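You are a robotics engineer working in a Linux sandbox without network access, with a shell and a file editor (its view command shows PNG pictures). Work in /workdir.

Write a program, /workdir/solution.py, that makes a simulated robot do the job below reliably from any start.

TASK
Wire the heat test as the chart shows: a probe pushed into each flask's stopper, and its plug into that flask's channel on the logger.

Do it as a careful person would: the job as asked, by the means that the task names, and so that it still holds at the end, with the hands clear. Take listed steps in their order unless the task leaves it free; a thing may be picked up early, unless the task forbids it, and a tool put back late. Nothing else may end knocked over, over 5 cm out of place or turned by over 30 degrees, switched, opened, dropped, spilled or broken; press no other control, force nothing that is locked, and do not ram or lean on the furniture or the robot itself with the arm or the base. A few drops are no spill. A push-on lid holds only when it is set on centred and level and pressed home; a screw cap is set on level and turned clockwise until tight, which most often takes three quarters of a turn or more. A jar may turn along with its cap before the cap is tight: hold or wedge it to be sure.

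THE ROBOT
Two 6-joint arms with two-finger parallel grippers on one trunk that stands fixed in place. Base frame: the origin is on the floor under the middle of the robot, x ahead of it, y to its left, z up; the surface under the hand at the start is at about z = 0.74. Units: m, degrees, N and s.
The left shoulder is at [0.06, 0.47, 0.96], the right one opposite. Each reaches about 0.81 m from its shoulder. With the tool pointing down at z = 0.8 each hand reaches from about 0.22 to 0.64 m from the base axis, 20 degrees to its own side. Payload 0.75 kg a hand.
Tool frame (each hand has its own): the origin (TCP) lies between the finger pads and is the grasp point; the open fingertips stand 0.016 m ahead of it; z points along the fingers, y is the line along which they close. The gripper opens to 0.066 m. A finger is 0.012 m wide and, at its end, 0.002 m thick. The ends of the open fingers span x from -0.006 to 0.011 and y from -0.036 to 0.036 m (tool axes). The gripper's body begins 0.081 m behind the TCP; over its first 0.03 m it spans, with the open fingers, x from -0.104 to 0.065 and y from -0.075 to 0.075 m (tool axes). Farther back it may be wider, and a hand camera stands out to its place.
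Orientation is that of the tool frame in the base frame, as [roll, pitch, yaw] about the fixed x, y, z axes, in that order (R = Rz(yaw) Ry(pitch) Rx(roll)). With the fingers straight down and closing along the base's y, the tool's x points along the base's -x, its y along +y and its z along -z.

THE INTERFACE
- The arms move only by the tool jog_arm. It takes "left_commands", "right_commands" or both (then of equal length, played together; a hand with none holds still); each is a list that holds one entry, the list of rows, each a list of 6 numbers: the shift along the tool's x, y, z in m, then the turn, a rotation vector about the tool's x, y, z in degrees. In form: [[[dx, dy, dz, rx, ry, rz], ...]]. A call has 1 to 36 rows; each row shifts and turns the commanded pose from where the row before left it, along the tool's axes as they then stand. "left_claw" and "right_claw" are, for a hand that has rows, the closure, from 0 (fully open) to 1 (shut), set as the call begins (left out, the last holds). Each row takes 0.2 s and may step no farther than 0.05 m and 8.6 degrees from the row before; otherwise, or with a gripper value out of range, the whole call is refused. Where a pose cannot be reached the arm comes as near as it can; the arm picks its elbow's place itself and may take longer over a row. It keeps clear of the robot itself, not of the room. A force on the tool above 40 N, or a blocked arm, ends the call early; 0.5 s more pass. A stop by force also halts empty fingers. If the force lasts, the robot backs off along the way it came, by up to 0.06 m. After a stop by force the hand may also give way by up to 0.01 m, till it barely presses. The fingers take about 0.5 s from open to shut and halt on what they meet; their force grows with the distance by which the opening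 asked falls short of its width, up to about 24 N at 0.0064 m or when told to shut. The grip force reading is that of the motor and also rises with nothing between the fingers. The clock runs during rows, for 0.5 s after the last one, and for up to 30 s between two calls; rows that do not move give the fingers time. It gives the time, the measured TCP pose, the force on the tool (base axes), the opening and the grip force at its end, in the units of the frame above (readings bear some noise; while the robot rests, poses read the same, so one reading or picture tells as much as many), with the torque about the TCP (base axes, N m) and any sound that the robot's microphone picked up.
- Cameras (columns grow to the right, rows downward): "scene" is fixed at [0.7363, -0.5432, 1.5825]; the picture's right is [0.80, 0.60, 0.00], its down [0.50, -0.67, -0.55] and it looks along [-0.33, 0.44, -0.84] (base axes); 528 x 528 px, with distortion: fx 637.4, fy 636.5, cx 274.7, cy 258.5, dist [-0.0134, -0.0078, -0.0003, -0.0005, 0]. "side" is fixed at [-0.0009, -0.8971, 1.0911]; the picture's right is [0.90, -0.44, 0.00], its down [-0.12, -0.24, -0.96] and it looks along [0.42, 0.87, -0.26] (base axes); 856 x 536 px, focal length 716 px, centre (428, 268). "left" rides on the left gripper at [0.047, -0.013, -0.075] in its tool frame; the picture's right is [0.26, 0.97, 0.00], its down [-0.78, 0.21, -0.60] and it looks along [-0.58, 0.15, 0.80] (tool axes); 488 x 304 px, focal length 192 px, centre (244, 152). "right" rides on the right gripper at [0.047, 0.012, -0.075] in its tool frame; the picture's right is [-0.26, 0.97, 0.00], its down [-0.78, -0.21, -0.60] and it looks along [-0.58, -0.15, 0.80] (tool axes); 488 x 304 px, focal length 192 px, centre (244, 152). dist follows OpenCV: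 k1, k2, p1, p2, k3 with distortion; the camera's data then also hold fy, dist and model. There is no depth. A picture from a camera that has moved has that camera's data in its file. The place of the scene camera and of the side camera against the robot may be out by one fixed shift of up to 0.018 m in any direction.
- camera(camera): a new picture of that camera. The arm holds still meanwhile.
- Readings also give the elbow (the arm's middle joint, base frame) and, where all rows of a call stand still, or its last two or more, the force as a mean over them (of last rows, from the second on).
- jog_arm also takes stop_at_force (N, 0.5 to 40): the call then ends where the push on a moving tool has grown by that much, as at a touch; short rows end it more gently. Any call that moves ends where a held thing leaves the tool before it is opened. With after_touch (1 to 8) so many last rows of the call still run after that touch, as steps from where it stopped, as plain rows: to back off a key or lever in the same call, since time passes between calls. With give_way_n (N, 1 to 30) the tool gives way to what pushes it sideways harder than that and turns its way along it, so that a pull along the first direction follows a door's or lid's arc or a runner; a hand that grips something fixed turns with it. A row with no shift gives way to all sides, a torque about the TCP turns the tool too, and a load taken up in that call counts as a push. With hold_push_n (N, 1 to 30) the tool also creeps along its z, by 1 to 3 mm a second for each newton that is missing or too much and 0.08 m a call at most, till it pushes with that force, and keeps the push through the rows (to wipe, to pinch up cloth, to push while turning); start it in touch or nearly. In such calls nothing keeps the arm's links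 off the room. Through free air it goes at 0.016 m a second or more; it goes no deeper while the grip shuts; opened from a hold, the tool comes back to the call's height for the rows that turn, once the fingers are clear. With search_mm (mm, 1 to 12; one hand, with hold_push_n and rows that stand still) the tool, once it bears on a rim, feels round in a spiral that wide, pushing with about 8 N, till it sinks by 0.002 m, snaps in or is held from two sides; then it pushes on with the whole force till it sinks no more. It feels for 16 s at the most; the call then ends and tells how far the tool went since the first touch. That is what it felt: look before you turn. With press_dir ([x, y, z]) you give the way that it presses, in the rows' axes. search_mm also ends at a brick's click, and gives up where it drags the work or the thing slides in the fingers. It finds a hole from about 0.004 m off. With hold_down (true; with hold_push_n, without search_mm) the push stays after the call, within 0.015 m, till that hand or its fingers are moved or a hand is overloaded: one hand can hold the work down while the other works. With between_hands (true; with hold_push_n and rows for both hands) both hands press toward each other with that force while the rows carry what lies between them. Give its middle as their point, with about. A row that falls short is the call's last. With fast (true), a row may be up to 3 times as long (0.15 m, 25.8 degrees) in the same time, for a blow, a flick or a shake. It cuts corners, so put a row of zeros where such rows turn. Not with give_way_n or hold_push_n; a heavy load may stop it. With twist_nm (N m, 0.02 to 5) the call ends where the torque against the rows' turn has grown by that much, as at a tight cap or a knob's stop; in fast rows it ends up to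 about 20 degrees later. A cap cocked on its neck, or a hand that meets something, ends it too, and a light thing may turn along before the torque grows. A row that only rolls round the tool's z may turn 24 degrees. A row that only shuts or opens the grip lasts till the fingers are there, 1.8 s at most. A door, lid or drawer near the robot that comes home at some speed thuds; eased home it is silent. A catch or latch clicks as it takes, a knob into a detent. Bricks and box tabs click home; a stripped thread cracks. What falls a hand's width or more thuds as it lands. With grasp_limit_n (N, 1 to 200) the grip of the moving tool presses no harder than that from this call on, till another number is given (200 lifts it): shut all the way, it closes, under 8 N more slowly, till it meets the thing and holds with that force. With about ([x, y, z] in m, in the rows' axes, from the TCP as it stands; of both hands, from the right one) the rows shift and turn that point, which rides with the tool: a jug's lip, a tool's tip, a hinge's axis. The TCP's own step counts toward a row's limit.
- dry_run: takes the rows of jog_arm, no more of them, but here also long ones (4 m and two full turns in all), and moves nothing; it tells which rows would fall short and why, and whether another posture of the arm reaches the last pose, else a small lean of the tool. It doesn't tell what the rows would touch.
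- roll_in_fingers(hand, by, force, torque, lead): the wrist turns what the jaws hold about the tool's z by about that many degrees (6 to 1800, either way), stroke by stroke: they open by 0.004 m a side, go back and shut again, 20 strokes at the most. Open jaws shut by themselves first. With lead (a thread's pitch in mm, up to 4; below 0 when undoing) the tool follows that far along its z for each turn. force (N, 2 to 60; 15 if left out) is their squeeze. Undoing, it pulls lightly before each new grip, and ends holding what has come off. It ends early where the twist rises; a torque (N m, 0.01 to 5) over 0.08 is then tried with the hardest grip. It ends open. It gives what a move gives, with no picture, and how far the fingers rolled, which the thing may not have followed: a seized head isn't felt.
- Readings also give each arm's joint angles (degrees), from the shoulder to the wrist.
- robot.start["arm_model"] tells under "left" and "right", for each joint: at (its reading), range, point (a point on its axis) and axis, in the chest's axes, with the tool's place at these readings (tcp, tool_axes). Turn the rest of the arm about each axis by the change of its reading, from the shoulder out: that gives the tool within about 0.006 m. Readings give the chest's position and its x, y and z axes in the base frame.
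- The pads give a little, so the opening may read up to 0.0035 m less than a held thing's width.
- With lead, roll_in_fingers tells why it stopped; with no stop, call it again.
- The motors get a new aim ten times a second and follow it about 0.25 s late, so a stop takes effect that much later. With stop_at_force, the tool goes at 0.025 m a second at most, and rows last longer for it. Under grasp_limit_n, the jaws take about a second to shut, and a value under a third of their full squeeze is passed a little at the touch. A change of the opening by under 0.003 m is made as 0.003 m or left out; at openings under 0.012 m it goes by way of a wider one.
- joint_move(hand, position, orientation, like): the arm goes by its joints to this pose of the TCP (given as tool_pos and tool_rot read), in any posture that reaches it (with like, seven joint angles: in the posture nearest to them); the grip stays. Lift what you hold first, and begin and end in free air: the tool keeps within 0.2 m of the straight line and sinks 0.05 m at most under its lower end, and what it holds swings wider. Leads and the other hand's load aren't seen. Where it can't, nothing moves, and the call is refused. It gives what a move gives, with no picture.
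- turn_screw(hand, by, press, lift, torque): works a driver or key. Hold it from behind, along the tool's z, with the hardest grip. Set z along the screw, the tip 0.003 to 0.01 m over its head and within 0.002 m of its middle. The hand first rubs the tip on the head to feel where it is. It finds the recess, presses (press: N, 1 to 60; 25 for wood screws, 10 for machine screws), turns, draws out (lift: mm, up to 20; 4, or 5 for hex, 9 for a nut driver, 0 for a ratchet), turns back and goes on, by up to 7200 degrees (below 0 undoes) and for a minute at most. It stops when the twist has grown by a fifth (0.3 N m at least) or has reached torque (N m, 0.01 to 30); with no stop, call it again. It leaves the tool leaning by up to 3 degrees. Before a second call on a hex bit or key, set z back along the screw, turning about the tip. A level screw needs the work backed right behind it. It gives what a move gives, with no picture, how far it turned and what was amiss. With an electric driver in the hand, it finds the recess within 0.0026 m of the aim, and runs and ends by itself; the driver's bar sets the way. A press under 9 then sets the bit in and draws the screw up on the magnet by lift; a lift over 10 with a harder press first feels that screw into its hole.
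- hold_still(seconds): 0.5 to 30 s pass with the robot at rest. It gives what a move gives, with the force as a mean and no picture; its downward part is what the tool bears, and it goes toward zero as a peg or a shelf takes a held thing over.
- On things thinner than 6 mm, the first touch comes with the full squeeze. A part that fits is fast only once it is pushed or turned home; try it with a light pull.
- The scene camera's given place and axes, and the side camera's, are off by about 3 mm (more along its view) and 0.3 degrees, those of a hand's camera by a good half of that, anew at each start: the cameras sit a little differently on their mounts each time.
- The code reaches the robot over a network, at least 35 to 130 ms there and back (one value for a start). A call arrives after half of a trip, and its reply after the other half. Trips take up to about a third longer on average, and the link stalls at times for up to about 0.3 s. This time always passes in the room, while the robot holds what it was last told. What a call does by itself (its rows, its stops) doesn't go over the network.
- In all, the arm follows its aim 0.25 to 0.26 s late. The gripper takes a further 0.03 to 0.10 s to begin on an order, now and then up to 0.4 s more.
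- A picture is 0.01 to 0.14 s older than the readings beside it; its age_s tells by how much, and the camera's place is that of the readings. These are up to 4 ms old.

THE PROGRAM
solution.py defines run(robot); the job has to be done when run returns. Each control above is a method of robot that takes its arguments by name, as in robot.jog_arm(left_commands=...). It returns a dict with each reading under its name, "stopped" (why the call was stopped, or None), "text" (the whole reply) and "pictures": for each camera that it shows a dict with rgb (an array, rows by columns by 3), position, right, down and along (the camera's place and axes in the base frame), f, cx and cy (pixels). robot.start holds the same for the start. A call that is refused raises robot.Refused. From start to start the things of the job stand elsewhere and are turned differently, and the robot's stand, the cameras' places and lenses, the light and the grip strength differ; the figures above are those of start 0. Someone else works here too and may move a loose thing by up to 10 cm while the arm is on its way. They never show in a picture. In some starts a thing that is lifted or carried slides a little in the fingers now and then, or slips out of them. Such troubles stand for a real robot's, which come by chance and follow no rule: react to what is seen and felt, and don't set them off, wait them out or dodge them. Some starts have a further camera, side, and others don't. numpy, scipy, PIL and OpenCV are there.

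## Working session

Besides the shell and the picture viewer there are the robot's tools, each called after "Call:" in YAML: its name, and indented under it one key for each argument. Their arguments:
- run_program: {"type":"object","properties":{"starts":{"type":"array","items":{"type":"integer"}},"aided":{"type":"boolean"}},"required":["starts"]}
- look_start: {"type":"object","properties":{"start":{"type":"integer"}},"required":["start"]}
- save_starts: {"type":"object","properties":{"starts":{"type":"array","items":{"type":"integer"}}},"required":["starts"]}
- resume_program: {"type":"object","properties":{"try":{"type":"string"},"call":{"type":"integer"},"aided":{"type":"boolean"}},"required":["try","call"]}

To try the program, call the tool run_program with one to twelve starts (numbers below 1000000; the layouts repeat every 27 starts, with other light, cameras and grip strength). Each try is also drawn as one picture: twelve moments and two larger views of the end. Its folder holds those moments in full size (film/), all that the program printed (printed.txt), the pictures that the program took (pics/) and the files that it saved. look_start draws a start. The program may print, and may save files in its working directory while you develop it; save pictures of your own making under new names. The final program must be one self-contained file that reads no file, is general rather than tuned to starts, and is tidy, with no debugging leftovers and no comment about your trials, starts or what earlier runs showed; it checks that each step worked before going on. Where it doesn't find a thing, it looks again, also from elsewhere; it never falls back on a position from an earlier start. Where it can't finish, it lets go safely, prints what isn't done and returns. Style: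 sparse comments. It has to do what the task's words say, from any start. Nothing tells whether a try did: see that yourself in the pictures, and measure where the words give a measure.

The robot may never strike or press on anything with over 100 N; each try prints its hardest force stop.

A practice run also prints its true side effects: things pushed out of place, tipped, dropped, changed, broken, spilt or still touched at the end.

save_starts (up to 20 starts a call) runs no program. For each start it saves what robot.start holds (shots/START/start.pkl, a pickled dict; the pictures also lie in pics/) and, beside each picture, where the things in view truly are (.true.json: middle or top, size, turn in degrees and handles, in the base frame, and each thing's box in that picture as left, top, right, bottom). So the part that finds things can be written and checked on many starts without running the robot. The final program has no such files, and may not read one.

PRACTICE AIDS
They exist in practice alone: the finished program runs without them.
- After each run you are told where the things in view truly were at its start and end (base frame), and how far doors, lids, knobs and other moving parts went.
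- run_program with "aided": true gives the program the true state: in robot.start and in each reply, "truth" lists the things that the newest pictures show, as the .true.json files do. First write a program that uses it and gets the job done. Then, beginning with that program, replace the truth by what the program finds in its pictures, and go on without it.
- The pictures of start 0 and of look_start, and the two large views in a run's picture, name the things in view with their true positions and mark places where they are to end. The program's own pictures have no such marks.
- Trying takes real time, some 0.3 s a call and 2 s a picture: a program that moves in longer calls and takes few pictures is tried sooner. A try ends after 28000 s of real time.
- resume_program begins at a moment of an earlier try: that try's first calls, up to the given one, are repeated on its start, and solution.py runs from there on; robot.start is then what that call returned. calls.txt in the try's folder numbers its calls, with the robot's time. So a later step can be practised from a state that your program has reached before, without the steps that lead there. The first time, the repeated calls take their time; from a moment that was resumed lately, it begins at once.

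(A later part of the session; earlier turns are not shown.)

```bash
cd /workdir && wc -l src/*.py && cat build.py && cat src/a_geom.py src/b_arm.py
```

```text
   79 src/a_geom.py
  165 src/b_arm.py
  151 src/c_shot.py
  234 src/d_find.py
  114 src/d_read.py
  159 src/e_room.py
  160 src/f_grasp.py
  164 src/g_fit.py
   72 src/h_loose.py
  219 src/i_job.py
 1517 total
import sys,glob
src=''.join(open(f).read() for f in sorted(glob.glob('/workdir/src/*.py')))
if __name__=='__main__':
    if sys.argv[1]=='final':
        import re
        src=re.sub(r'^ *debug\(.*\n','',src,flags=re.M)
    else:
        src+='\ndebug=print\n'+(open(sys.argv[2]).read() if len(sys.argv)>2 and sys.argv[2]!='-' else '')+open('/workdir/dev/head.py').read()+'\nRESUME=%r\n'%(sys.argv[3:] or None)
    open('/workdir/solution.py','w').write(src)
"""Wires the heat test: each lead's plug into a logger channel, its probe into that channel's flask."""
from collections import namedtuple

import cv2
import numpy as np
from scipy import ndimage
from scipy.optimize import least_squares, linear_sum_assignment
from scipy.spatial import KDTree
from scipy.spatial.transform import Rotation
from scipy.special import expit

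X, Y, Z = np.eye(3)
DEG = np.pi / 180


class Trouble(Exception):
    """A step did not work out."""


def unit(v):
    return v / np.linalg.norm(v, axis=-1, keepdims=True)


def length(v):
    return np.linalg.norm(v, axis=-1)


def heading(angle):
    return np.stack([np.cos(angle), np.sin(angle), 0 * np.asarray(angle)], -1)


def wrap(angle):
    return (angle + np.pi) % (2 * np.pi) - np.pi


def turn(axis, angle):
    """Rotation matrices about one unit axis."""
    k = np.cross(np.eye(3), axis)
    angle = np.asarray(angle, float)[..., None, None]
    return np.eye(3) + np.sin(angle) * k + (1 - np.cos(angle)) * (k @ k)


def rotation(vector):
    return Rotation.from_rotvec(vector).as_matrix()


def rotation_vector(R):
    return Rotation.from_matrix(R).as_rotvec()


def pose(p, R=np.eye(3)):
    p = np.asarray(p, float)
    T = np.zeros(np.broadcast_shapes(p.shape[:-1], R.shape[:-2]) + (4, 4))
    T[..., :3, :3], T[..., :3, 3], T[..., 3, 3] = R, p, 1
    return T


def inverse(T):
    R = np.swapaxes(T[..., :3, :3], -1, -2)
    return pose(-(R @ T[..., :3, 3:])[..., 0], R)


def apply(T, points):
    return np.asarray(points) @ np.swapaxes(T[..., :3, :3], -1, -2) + (
        T[..., None, :3, 3] if T.ndim > 2 and np.ndim(points) > 1 else T[..., :3, 3])


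def shifted(T, by):
    return pose(by) @ T


def placed(tool_point, at, R):
    """The tool pose with orientation R that puts a point of the tool frame at a place."""
    return pose(at - R @ tool_point, R)


def aimed(yaw, tilt, bank=0.0):
    """Fingers down, then tilted forward, banked and yawed."""
    return turn(Z, yaw) @ turn(X, bank) @ turn(Y, -np.asarray(tilt)) @ np.diag([-1.0, 1, -1])


class Kinematics:
    """Closed-form model of one arm; angles are waist, shoulder, elbow, roll, pitch, roll."""
    SIGN = np.array([-1, 1, 1, -1, 1, -1])
    FLANGE = turn(Y, np.pi / 2)

    def __init__(self, model, chest):
        moving = [i for i, (low, high) in enumerate(model['range']) if high > low]
        points = np.array(model['point'])[moving] + chest
        tool = pose(model['tcp'] + chest, np.array(model['tool_axes']).T)
        self.shoulder = points[1]
        self.links = length(np.diff([points[1], points[2], points[4], tool[:3, 3]], axis=0))
        zero = self.solve(tool) - self.SIGN * np.radians(model['at'])[moving]
        zero[[0, 3, 4, 5]] = 0
        limits = np.radians(model['range'])[moving] * self.SIGN[:, None] + zero[:, None]
        self.low, self.high = np.sort(limits).T

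    def joints(self, q):
        """Elbow, wrist and tool pose."""
        q = np.moveaxis(q, -1, 0)
        R = turn(Z, q[0]) @ turn(Y, q[1])
        elbow = self.shoulder + self.links[0] * R[..., 0]
        R = R @ turn(Y, q[2])
        wrist = elbow + self.links[1] * R[..., 0]
        R = R @ turn(X, q[3]) @ turn(Y, q[4]) @ turn(X, q[5])
        return elbow, wrist, pose(wrist + self.links[2] * R[..., 0], R @ self.FLANGE)

    def tool(self, q):
        return self.joints(q)[2]

    def solve(self, T):
        """Elbow-up angles with a positive wrist pitch; nan where the arm is too short."""
        a, b, c = self.links
        w = T[..., :3, 3] - c * T[..., :3, 2] - self.shoulder
        d = length(w)
        with np.errstate(invalid='ignore'):
            q0 = np.arctan2(w[..., 1], w[..., 0])
            q1 = -np.arcsin(w[..., 2] / d) - np.arccos((a * a + d * d - b * b) / (2 * a * d))
            q2 = np.arccos((d * d - a * a - b * b) / (2 * a * b))
            M = turn(Y, -q1 - q2) @ turn(Z, -q0) @ T[..., :3, :3] @ self.FLANGE.T
            return np.stack([q0, q1, q2, np.arctan2(M[..., 1, 0], -M[..., 2, 0]),
                             np.arccos(np.clip(M[..., 0, 0], -1, 1)),
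                             np.arctan2(M[..., 0, 1], M[..., 0, 2])], -1)

    def room(self, q):
        """Least angle left before a joint limit, a straight elbow or a straight wrist."""
        room = np.minimum(np.minimum(q - self.low, self.high - q).min(-1),
                          np.minimum(q[..., 2], q[..., 4]) - 8 * DEG)
        return np.nan_to_num(room, nan=-1.0)


class Arm:
    """One arm with its calibration; poses are true poses in the base frame."""
    OPENING = 0.066
    FRICTION = np.array([0.12, 0.72, 0.36, 0.18, 0.26, 0.08]) * DEG
    GIVE = np.array([0.2, 0.21, 0.19, 0.95, 0.39, 2.5]) * DEG  # for each N m

    def __init__(self, robot, side):
        self.robot, self.side = robot, side
        self.sign = 1 if side == 'left' else -1
        start = robot.start
        self.kin = Kinematics(start['arm_model'][side], np.array(start['chest position']))
        self.calibration = np.zeros(15)
        self.read(start)
        self.aim = self.q.copy()
        self.drag = np.zeros(6)
        self.mount = self.lens = None

    def read(self, reply):
        R = Rotation.from_euler('xyz', reply[self.side + '_tool_rot'], degrees=True).as_matrix()
        self.q = self.kin.solve(pose(reply[self.side + '_tool_pos'], R))
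        self.width = reply[self.side + '_gripper_width']
        self.force = np.array(reply[self.side + '_wrist_force'])
        self.snapped = 'snap' in str(reply.get('heard'))

    def holds(self):
        return 0.0112 < self.width < 0.0155

    def tool(self, q=None, calibration=None):
        c = self.calibration if calibration is None else calibration
        return shifted(self.kin.tool((self.q if q is None else q) + c[:6]), c[6:9])

    def eye(self, calibration=None):
        """The camera's pose in the tool frame."""
        c = self.calibration if calibration is None else calibration
        return self.mount @ pose(c[9:12], rotation(c[12:]))

    def solve(self, T):
        return self.kin.solve(shifted(T, -self.calibration[6:9])) - self.calibration[:6]

    def send(self, aims, width=None):
        """Play a list of commanded joint angles."""
        options = {} if width is None else {self.side + '_claw': float(np.clip(1 - width / self.OPENING, 0, 1))}
        for first in range(0, len(aims), 36):
            part = np.array(aims[first:first + 36])
            poses = self.kin.tool(np.vstack([self.aim, part]))
            steps = inverse(poses[:-1]) @ poses[1:]
            rows = np.hstack([steps[:, :3, 3], rotation_vector(steps[:, :3, :3]) / DEG])
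            lead = self.aim - self.q
            reply = self.robot.jog_arm(**{self.side + '_commands': [rows.tolist()]}, **options)
            self.read(reply)
            self.aim = part[-1]
            self.drag = np.clip(self.drag + self.aim - self.q - lead, -self.FRICTION, self.FRICTION)
            if reply['stopped'] or length(poses[-1, :3, 3] - self.kin.tool(self.q)[:3, 3]) > 0.055:
                self.aim, self.drag = self.q.copy(), np.zeros(6)
                raise Trouble(f"the {self.side} arm was stopped ({reply['stopped'] or 'it fell short'})")

    def steps_to(self, q, step):
        """Joint-space steps from the present command to q."""
        count = 1
        while True:
            aims = np.linspace(self.aim, q, count + 1)
            T = self.kin.tool(aims)
            steps = inverse(T[:-1]) @ T[1:]
            need = max(length(steps[:, :3, 3]).max() / step, np.abs(aims[1] - aims[0]).max() / (8 * DEG),
                       length(rotation_vector(steps[:, :3, :3])).max() / min(7.5 * DEG, 5 * step))
            if need <= 1:
                return aims[1:]
            count = max(count + 1, int(count * need))

    def move(self, q, step=0.03, sag=None):
        """Go to joint angles, leading each joint by its friction and its sag."""
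        if not self.kin.room(q) > -6 * DEG:
            raise Trouble(f'a pose is out of reach of the {self.side} arm')
        error = q - self.q
        drag = self.drag + (np.sign(error) * self.FRICTION - self.drag) * np.minimum(abs(error) / (0.1 * DEG), 1)
        if sag is None:
            sag = self.sag() * (1 if abs(error).max() < 6 * DEG else 0.3)
        self.send(self.steps_to(q + drag + sag, step))

    def glide(self, T, step=0.01):
        self.move(self.solve(T), step)

    def settle(self, T, point, within, tries=3):
        """Correct until a point of the tool frame is where this pose puts it."""
        for _ in range(tries):
            if length(apply(self.tool(), point) - apply(T, point)) < within:
                break
            self.glide(T, 0.004)

    def sag(self):
        """How far the command leads the joints, friction aside."""
        return self.aim - self.q - self.drag

    def sag_under(self, point, force):
        """The further sag with which a point of the tool frame exerts a force."""
        levers = (apply(self.tool(self.q + 1e-5 * np.eye(6)), point) - apply(self.tool(), point)) / 1e-5
        return self.GIVE * (levers @ force)

    def relax(self, sag):
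        """Take back any push that the command has built up since it had this sag."""
        self.send(self.steps_to(self.q + sag, 0.012))
        self.drag = np.zeros(6)

    def jaws(self, width):
        self.send([self.aim] * 4, width)

    def shoot(self):
        picture = self.robot.camera(camera=self.side)['pictures'][self.side]
        if self.mount is None:
            self.mount = inverse(self.kin.tool(self.q)) @ camera_pose(picture)
        shot = Shot(self, picture)
        self.lens = self.lens or shot
        return shot
```

```bash
cd /workdir && cat src/c_shot.py src/d_find.py
```

```text
def camera_pose(picture):
    axes = np.c_[picture['right'], picture['down'], picture['along']]
    return pose(picture['position'], Rotation.from_matrix(axes).as_matrix())


class Shot:
    """A picture of a hand camera."""

    def __init__(self, arm, picture):
        self.arm, self.width = arm, arm.width
        self.rgb = np.asarray(picture['rgb'], np.float32)
        self.f, self.centre = picture['f'], np.array([picture['cx'] - 0.5, picture['cy'] - 0.5])
        self.q = arm.kin.solve(camera_pose(picture) @ inverse(arm.mount))
        self.locate()

    def locate(self):
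        self.tool = self.arm.tool(self.q)
        self.pose = self.tool @ self.arm.eye()
        self.origin = self.pose[:3, 3]

    def sight(self, pixels):
        """Lines of sight in the camera's frame."""
        flat = (np.asarray(pixels) - self.centre) / self.f
        return unit(np.concatenate([flat, np.ones_like(flat[..., :1])], -1))

    def rays(self, pixels):
        return self.sight(pixels) @ self.pose[:3, :3].T

    def project(self, points):
        p = (points - self.origin) @ self.pose[:3, :3]
        return self.centre + self.f * p[..., :2] / np.maximum(p[..., 2:], 1e-3)

    def at_height(self, pixels, z):
        rays = self.rays(pixels)
        return self.origin + rays * (z - self.origin[2]) / rays[..., 2:]

    def free(self, pixels):
        """Which pixels lie in the picture and clear of the fingers."""
        eye = self.arm.eye()
        rays, (x, y, z) = self.sight(pixels) @ eye[:3, :3].T, eye[:3, 3]
        near = (0.015 - 0.36 * z - x) / np.minimum(rays[..., 0] + 0.36 * rays[..., 2], -1e-3)
        far = (-0.010 + 0.36 * z - x) / np.minimum(rays[..., 0] - 0.36 * rays[..., 2], -1e-3)
        aside = np.maximum(abs(y + near * rays[..., 1]), abs(y + far * rays[..., 1]))
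        inside = (abs(pixels - self.centre) < self.centre - 1).all(-1)
        return inside & ((z + near * rays[..., 2] > 0.021) | (aside < self.width / 2 - 0.0003))

    def sees(self, points):
        return self.free(self.project(points))

    def sample(self, points, image=None):
        """Colours where these points appear."""
        pixels = self.project(points).astype(np.float32)
        image = self.rgb if image is None else image
        grid = pixels if pixels.ndim == 3 else pixels.reshape(-1, 1, 2)
        values = cv2.remap(image, grid, None, cv2.INTER_LINEAR, borderMode=cv2.BORDER_REPLICATE)
        return values.reshape(pixels.shape[:-1] + image.shape[2:])


def features(shot):
    grey = np.sqrt(shot.rgb.mean(2) * 255).astype(np.uint8)
    sift = cv2.SIFT_create(contrastThreshold=0.02, enable_precise_upscale=True)
    points, words = sift.detectAndCompute(grey, None)
    pixels = np.array([p.pt for p in points])
    keep = shot.free(pixels) & shot.free(pixels + [0, 6]) & np.array([p.size < 9 for p in points])
    words = words[keep]
    return shot.sight(pixels[keep]), np.sqrt(words / words.sum(1, keepdims=True))


def calibrate(arms, shots):
    """Fit joint offsets, base shifts and camera mounts so that matched lines of sight meet.

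    Returns the points where they meet.
    """
    found = [features(shot) for shot in shots]
    first, second, a, b = [], [], [], []
    for i, (sights_i, words_i) in enumerate(found):
        for j, (sights_j, words_j) in enumerate(found[:i]):
            gap = np.sqrt(np.maximum(2 - 2 * words_i @ words_j.T, 0))
            best, own = gap.argmin(1), np.arange(len(gap))
            two = np.partition(gap, 1, axis=1)
            good = (two[:, 0] < 0.8 * two[:, 1]) & (gap.argmin(0)[best] == own)
            if good.sum() >= 8:
                first += [i] * good.sum()
                second += [j] * good.sum()
                a.append(sights_i[good])
                b.append(sights_j[best[good]])
    if not a:
        raise Trouble('no features to calibrate the arms')
    first, second, a, b = np.array(first), np.array(second), np.vstack(a), np.vstack(b)
    owner = np.array([arms.index(shot.arm) for shot in shots])
    q = np.array([shot.q for shot in shots])
    spread = np.tile(np.r_[np.radians([0.8, 0.4, 0.4, 2.2, 1.6, 2.8]), [0.0007] * 3,
                           0.0012, 0.0012, 0.0022, [0.18 * DEG] * 3], len(arms))

    def lines(x):
        cameras = np.zeros((len(shots), 4, 4))
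        for k, (arm, c) in enumerate(zip(arms, (x * spread).reshape(len(arms), -1))):
            cameras[owner == k] = arm.tool(q[owner == k], c) @ arm.eye(c)
        u = np.einsum('nij,nj->ni', cameras[first, :3, :3], a)
        v = np.einsum('nij,nj->ni', cameras[second, :3, :3], b)
        return cameras[first, :3, 3], cameras[second, :3, 3] - cameras[first, :3, 3], u, v

    def misses(x):
        _, base, u, v = lines(x)
        across = np.cross(base, u), np.cross(base, v)
        return shots[0].f * (across[0] * v).sum(1) / np.hypot(*map(length, across))

    x = np.zeros(len(spread))
    for scale in np.geomspace(8, 0.5, 16):
        miss = misses(x)
        slope = np.stack([(misses(x + 1e-3 * e) - miss) / 1e-3 for e in np.eye(len(x))], 1)
        weight = 1 / (1 + (miss / scale) ** 2) ** 2 / (2 * scale) ** 2
        x -= np.linalg.solve(slope.T * weight @ slope + np.eye(len(x)), slope.T * weight @ miss + x)
    for arm, c in zip(arms, (x * spread).reshape(len(arms), -1)):
        arm.calibration = c
    for shot in shots:
        shot.locate()
    agree = abs(misses(x)) < 1
    debug('calibration', len(agree), agree.sum(), np.median(abs(misses(x)[agree])), '\n', (x * spread).reshape(2, -1) / ([DEG] * 6 + [1e-3] * 6 + [DEG] * 3))
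    if min((agree & (owner[first] == k) & (owner[second] == k)).sum() for k in range(len(arms))) < 150:
        raise Trouble('too few features to calibrate the arms')
    origin, base, u, v = lines(x)
    normal = np.cross(u, v)
    depth = (np.cross(base, v) * normal).sum(1) / (normal ** 2).sum(1)
    return (origin + u * depth[:, None])[agree & (depth > 0.05) & (length(normal) > 0.15)]


def sheet(origin, down, right, size, step):
    """A grid of points on a plane."""
    rows, columns = (np.arange(0, side, step) for side in size)
    return origin + rows[:, None, None] * down + columns[:, None] * right


def level_sheet(centre, half, step):
    half = np.broadcast_to(half, 2)
    return sheet(centre - np.r_[half, 0], X, Y, 2 * half, step)


def mosaic(shots, points, count=5):
    """The look of a plane: the median of the sharpest views of each point, nan where unseen."""
    normal = unit(np.cross(points[1, 0] - points[0, 0], points[0, 1] - points[0, 0]))
    worth = np.array([shot.sees(points) * abs((points - shot.origin) @ normal) / length(points - shot.origin) ** 2
                      for shot in shots], np.float32)
    best = np.argsort(-worth, 0)[:count]
    colours = np.take_along_axis(np.array([shot.sample(points) for shot in shots]), best[..., None], 0)
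    seen = np.take_along_axis(worth, best, 0) > 0
    colours = np.sort(np.where(seen[..., None], colours, np.nan), 0)
    middle = np.maximum(seen.sum(0) - 1, 0)[None, ..., None] / 2
    return sum(np.take_along_axis(colours, f(middle).astype(int), 0)[0] for f in (np.floor, np.ceil)) / 2


def ramp(value, low, high):
    return np.clip((value - low) / (high - low), 0, 1)


def orange(rgb):
    r, g, b = np.moveaxis(rgb + 4, -1, 0)
    return np.minimum(ramp((r - g) / (r + g), 0.0, 0.16), ramp((g - b) / (g + b), 0.04, 0.16))


def green(rgb):
    r, g, b = np.moveaxis(rgb + 4, -1, 0)
    return (g > 1.2 * r) & (g > 1.08 * b)


def redness(rgb):
    return np.log((rgb[..., 0] + 15) / (rgb[..., 1] + 15))


def paleness(rgb):
    return np.log(np.maximum(rgb.min(-1), 40) + 15)


# An opening is a dark spot of the first radius, with plain ground at the second.
SOCKET, HOLE = (0.007, 0.0115), (0.002, 0.008)
Kind = namedtuple('Kind', 'name body pin tone opening beside')
PROBE = Kind('probe', 0.036, 0.050, redness, HOLE, -0.0085)
PLUG = Kind('plug', 0.030, 0.014, paleness, SOCKET, 0.0052)
RADIUS = 0.0075
BOOT = 0.012
FLASK_HEIGHT, FLASK_RADIUS, STOPPER_RADIUS = 0.192, 0.029, 0.017
LOGGER_HEIGHT, SOCKET_PITCH, SOCKETS = 0.050, 0.038, 6

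Part = namedtuple('Part', 'centre axis score')


def peaks(score, least, apart):
    """Indices of the local maxima, best first."""
    top = (score == ndimage.maximum_filter(score, apart)) & (score > least)
    return np.argwhere(top)[np.argsort(-score[top])]


def find_parts(shot, kind, centre, half):
    """Probes or plugs that lie at the height of centre, within half of it."""
    step = 0.002
    points = level_sheet(centre, np.asarray(half) + 0.03, step)
    steep = (shot.origin[2] - centre[2]) / length(points - shot.origin) > 0.6
    tone = kind.tone(shot.sample(points))
    cable = ndimage.maximum_filter(orange(shot.sample(points)), 29) > 0.2
    offsets = np.dstack(np.mgrid[-16:17, -16:17]) * step
    angles = np.radians(np.arange(0, 180, 10))
    scores = []
    for angle in angles:
        along, across = offsets @ heading(angle)[:2], offsets @ heading(angle + np.pi / 2)[:2]
        end = abs(along) - kind.body / 2
        ends, flanks = (abs(end - 0.008) < 0.0035) & (abs(across) < 0.008), (end < 0) & (abs(abs(across) - 0.0125) < 0.002)
        body, *around = (cv2.filter2D(tone, -1, (zone / zone.sum()).astype(np.float32)) for zone in (
            (end < -0.001) & (abs(across) < 0.0065), ends & (along > 0), ends & (along < 0),
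            flanks & (across > 0), flanks & (across < 0)))
        scores.append(body - np.sort(around, 0)[2:].mean(0))
    parts = []
    for i, j in peaks(np.max(scores, 0) * steep * cable * shot.sees(points), 0.12, 9)[:20]:
        part = fit_part(shot, kind, points[i, j], angles[np.argmax([score[i, j] for score in scores])])
        if part and (abs(part.centre - centre)[:2] < half).all():
            parts.append(part)
    return distinct(parts)


def silhouettes(shot, points, centre, axis, rods):
    """How much of each point of a level plane is hidden by each rod (middle, half length, radius) on an axis."""
    frame = np.array([axis, np.cross(Z, axis)])
    along, across = frame @ (points - centre).T
    sight = shot.origin - points
    lean, roll = frame @ (sight / sight[:, 2:]).T
    narrow = 1 / np.hypot(1, roll)
    blur = 0.0003 + 0.4 * length(shot.origin - centre) / shot.f
    covers = []
    for middle, half, radius in rods:
        cap = abs(lean) * narrow * np.sqrt(np.maximum(radius ** 2 - (across * narrow) ** 2, 0))
        beyond = abs(along - lean * roll * across * narrow ** 2 - middle) - half - cap
        covers.append(expit(-beyond / blur) * expit((radius - abs(across) * narrow) / blur))
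    return covers


def fit_part(shot, kind, centre, angle):
    """Fit a part's outline to a candidate; None if it has not the shape, the colour, the boot and the cable."""
    half = kind.body / 2
    rods = (0, half, RADIUS), (-half - 0.006, 0.006, 0.003), (half + 0.006, 0.006, 0.003)

    def shapes(x):
        body, *stubs = silhouettes(shot, points, centre + [x[0], x[1], 0], heading(angle + x[2]), rods)
        stubs = [stub * (1 - body) for stub in stubs]
        return np.column_stack([body, *stubs, 1 - body - sum(stubs)])

    def misses(x):
        cover = shapes(x)
        return tone - cover @ np.linalg.solve(cover.T @ cover + 1e-6 * np.eye(4), cover.T @ tone)

    for _ in range(2):
        axis, side = heading(angle), heading(angle + np.pi / 2)
        points = sheet(centre - (half + 0.012) * axis - 0.013 * side, axis, side, (2 * half + 0.0245, 0.0265), 0.001)
        points = points[shot.sees(points)]
        if len(points) < 900:
            return None
        rgb = shot.sample(points)
        tone = kind.tone(rgb)
        x = least_squares(misses, np.zeros(3), x_scale=[0.001, 0.001, 0.05], method='lm', max_nfev=30).x
        fit, (body, *stubs, ground) = 1 - misses(x).var() / tone.var(), np.linalg.lstsq(shapes(x), rgb, None)[0].clip(1)
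        if fit < 0.5 or length(x[:2]) > 0.01:
            return None
        centre, angle = centre + [x[0], x[1], 0], angle + x[2]
    axis, side = heading(angle), heading(angle + np.pi / 2)
    if not shot.sees(centre + np.outer([-1, 0, 1], axis) * (half + 0.003)).all():
        return None
    cables = [shot.sample(sheet(centre + way * (half + BOOT + 0.002) - 0.006 * side, way, side, (0.01, 0.0125), 0.001))
              for way in (-axis, axis)]
    cables = [orange(rgb) * ramp((rgb[..., 0] - rgb[..., 2]) / max(body.max(), 150), 0.1, 0.25) for rgb in cables]
    boots = [ramp(stub.max() / body.max(), 0.7, 0.3) * cable.max(1).mean() for stub, cable in zip(stubs, cables)]
    coloured = orange(body) > 0.7 if kind is PROBE else body.min() > 0.72 * body.max()
    if not coloured or kind.tone(body) < kind.tone(ground) + 0.2 or fit < 0.65 or max(boots) < 0.15:
        return None
    return Part(centre, axis * np.sign(boots[0] - boots[1]), fit ** 3 * min(np.ptp(boots), 0.4) / length(centre - shot.origin))


def distinct(parts):
    """Each part once, from its best view."""
    kept = []
    for part in sorted(parts, key=lambda part: -part.score):
        if all(rod_distance(part.centre, p.centre - 0.02 * p.axis, p.centre + 0.02 * p.axis, 0.011) > 0 for p in kept):
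            kept.append(part)
    return kept


def find_clutter(shots, table):
    """Points of the table top that are covered by something wider than a lead."""
    points = level_sheet(np.array([0.38, 0, table]), (0.2, 0.62), 0.005)
    covered = ~green(np.nan_to_num(mosaic(shots, points)))
    return points[ndimage.binary_opening(covered, np.ones((6, 6)))]


def spot_score(rgb, step, inner, outer, spare=0):
    """How much darker a disc is than the darkest part of a ring around it, some spare twelfths aside."""
    grey = ndimage.gaussian_filter(np.nan_to_num(rgb.mean(-1)), 0.4 * inner / step)
    ring = np.sort([np.roll(grey, np.round(heading(a)[:2] * outer / step).astype(int), (0, 1))
                    for a in np.arange(12) * np.pi / 6], 0)[spare]
    return (ring - grey) / (ring + 30)


def find_spot(shot, near, size, reach, spare=0):
    """The middle of a socket or stopper hole close to a point and at its height; None if unseen."""
    step = size[1] / 20
    points = level_sheet(near, reach + 1.5 * size[1], step)
    seen = shot.sees(points)
    rgb = np.where(seen[..., None], shot.sample(points), 255 if spare else 0)
    score = spot_score(rgb, step, *size, spare) * (length(points - near) < reach) * seen
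    if score.max() < 0.12:
        return None
    spot = points.reshape(-1, 3)[score.argmax()]
    grey = rgb.mean(-1)
    for _ in range(3):
        away = length(points - spot)
        ring, disc = seen & (abs(away - size[1]) < step), away < size[0]
        if not ring.any() or seen[disc].mean() < 0.9:
            return None
        bright, dark = np.median(grey[ring]), np.percentile(grey[disc], 30)
        if bright < dark + 5:
            return None
        weight = ramp(grey, 0.75 * bright + 0.25 * dark, 0.4 * bright + 0.6 * dark) * (away < size[0] + 0.002)
        if size is SOCKET:
            weight[away < 0.6 * size[0]] = 1
        spot = np.tensordot(weight, points, 2) / weight.sum()
    return spot


def looks_down_on(shot, points):
    return (length(points - shot.origin) < 0.45) & (unit(shot.origin - points)[..., 2] > 0.45) & shot.sees(points)


def triangulate(shots, near, size, reach):
    """A spot's place from all pictures that show it."""
    for radius in (reach, reach / 2):
        seen = [(shot.origin, find_spot(shot, near, size, radius)) for shot in shots if looks_down_on(shot, near)]
        seen = np.array([pair for pair in seen if pair[1] is not None])
        if len(seen) < 2:
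            return near
        origins, rays = seen[:, 0], unit(seen[:, 1] - seen[:, 0])
        across = np.eye(3) - rays[:, :, None] * rays[:, None]
        sharp = weight = (0.2 / length(near - origins)) ** 2
        for _ in range(8):
            A = across * weight[:, None, None]
            point = np.linalg.solve(A.sum(0) + 1e-3 * np.eye(3), (A @ origins[..., None]).sum(0)[:, 0] + 1e-3 * near)
            weight = sharp / (1 + (length((across @ (point - origins)[..., None])[..., 0]) / 0.001) ** 2)
        near = point
    return near


def find_sockets(shots, centre, half):
    """The logger's row of sockets, from left to right; None if it is not there."""
    step = 0.002
    points = level_sheet(centre, half, step)
    score = spot_score(mosaic(shots, points), step, *SOCKET)
    score = ndimage.maximum_filter(np.clip(score, 0, 1), 2).astype(np.float32)
    along = (np.arange(SOCKETS) - (SOCKETS - 1) / 2) * SOCKET_PITCH
    best, sockets = 0.25, None
    for angle in np.radians(np.arange(-135, -45, 1.5)):
        row = np.outer(along, heading(angle))
        each = np.array([np.roll(score, -np.round(p[:2] / step).astype(int), (0, 1)) for p in row])
        total = (each.mean(0) + each.min(0)) / 2
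        if total.max() > best:
            best, sockets = total.max(), points.reshape(-1, 3)[total.argmax()] + row
    debug('socket row', best)
    return None if sockets is None else np.array([triangulate(shots, p, SOCKET, 0.014) for p in sockets])


def find_flasks(shots, centre, half):
    """The holes in the plain grey stoppers, as several pictures agree on them."""
    step = 0.001
    points = level_sheet(centre, half, step)
    away = length(np.dstack(np.mgrid[-13:14, -13:14]))
    top = ((away > 5) & (away < 13)).astype(np.float32)
    total, views = 0, 0.5
    for shot in shots:
        weight = looks_down_on(shot, points) * np.minimum(0.25 / length(points - shot.origin), 1) ** 2
        if weight.any():
            rgb = shot.sample(points)
            grey = rgb.mean(-1)
            mean, square, colour = (cv2.filter2D(v, -1, top / top.sum()) for v in (grey, grey ** 2, np.ptp(rgb, axis=-1)))
            rough = np.sqrt(np.maximum(square - mean ** 2, 0)) / (mean + 1)
            score = np.clip(spot_score(rgb, step, *HOLE) - 1.5 * rough, 0, 0.2) * (colour < 0.25 * mean)
            total, views = total + weight * ndimage.maximum_filter(score, 5), views + weight
    score = ndimage.gaussian_filter(total / views + np.zeros(points.shape[:2]), 1.5)
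    debug('holes', [float(score[i, j].round(3)) for i, j in peaks(score, 0.01, 81)[:8]])
    return [triangulate(shots, points[i, j], HOLE, 0.008) for i, j in peaks(score, 0.1, 81)[:8]]
```

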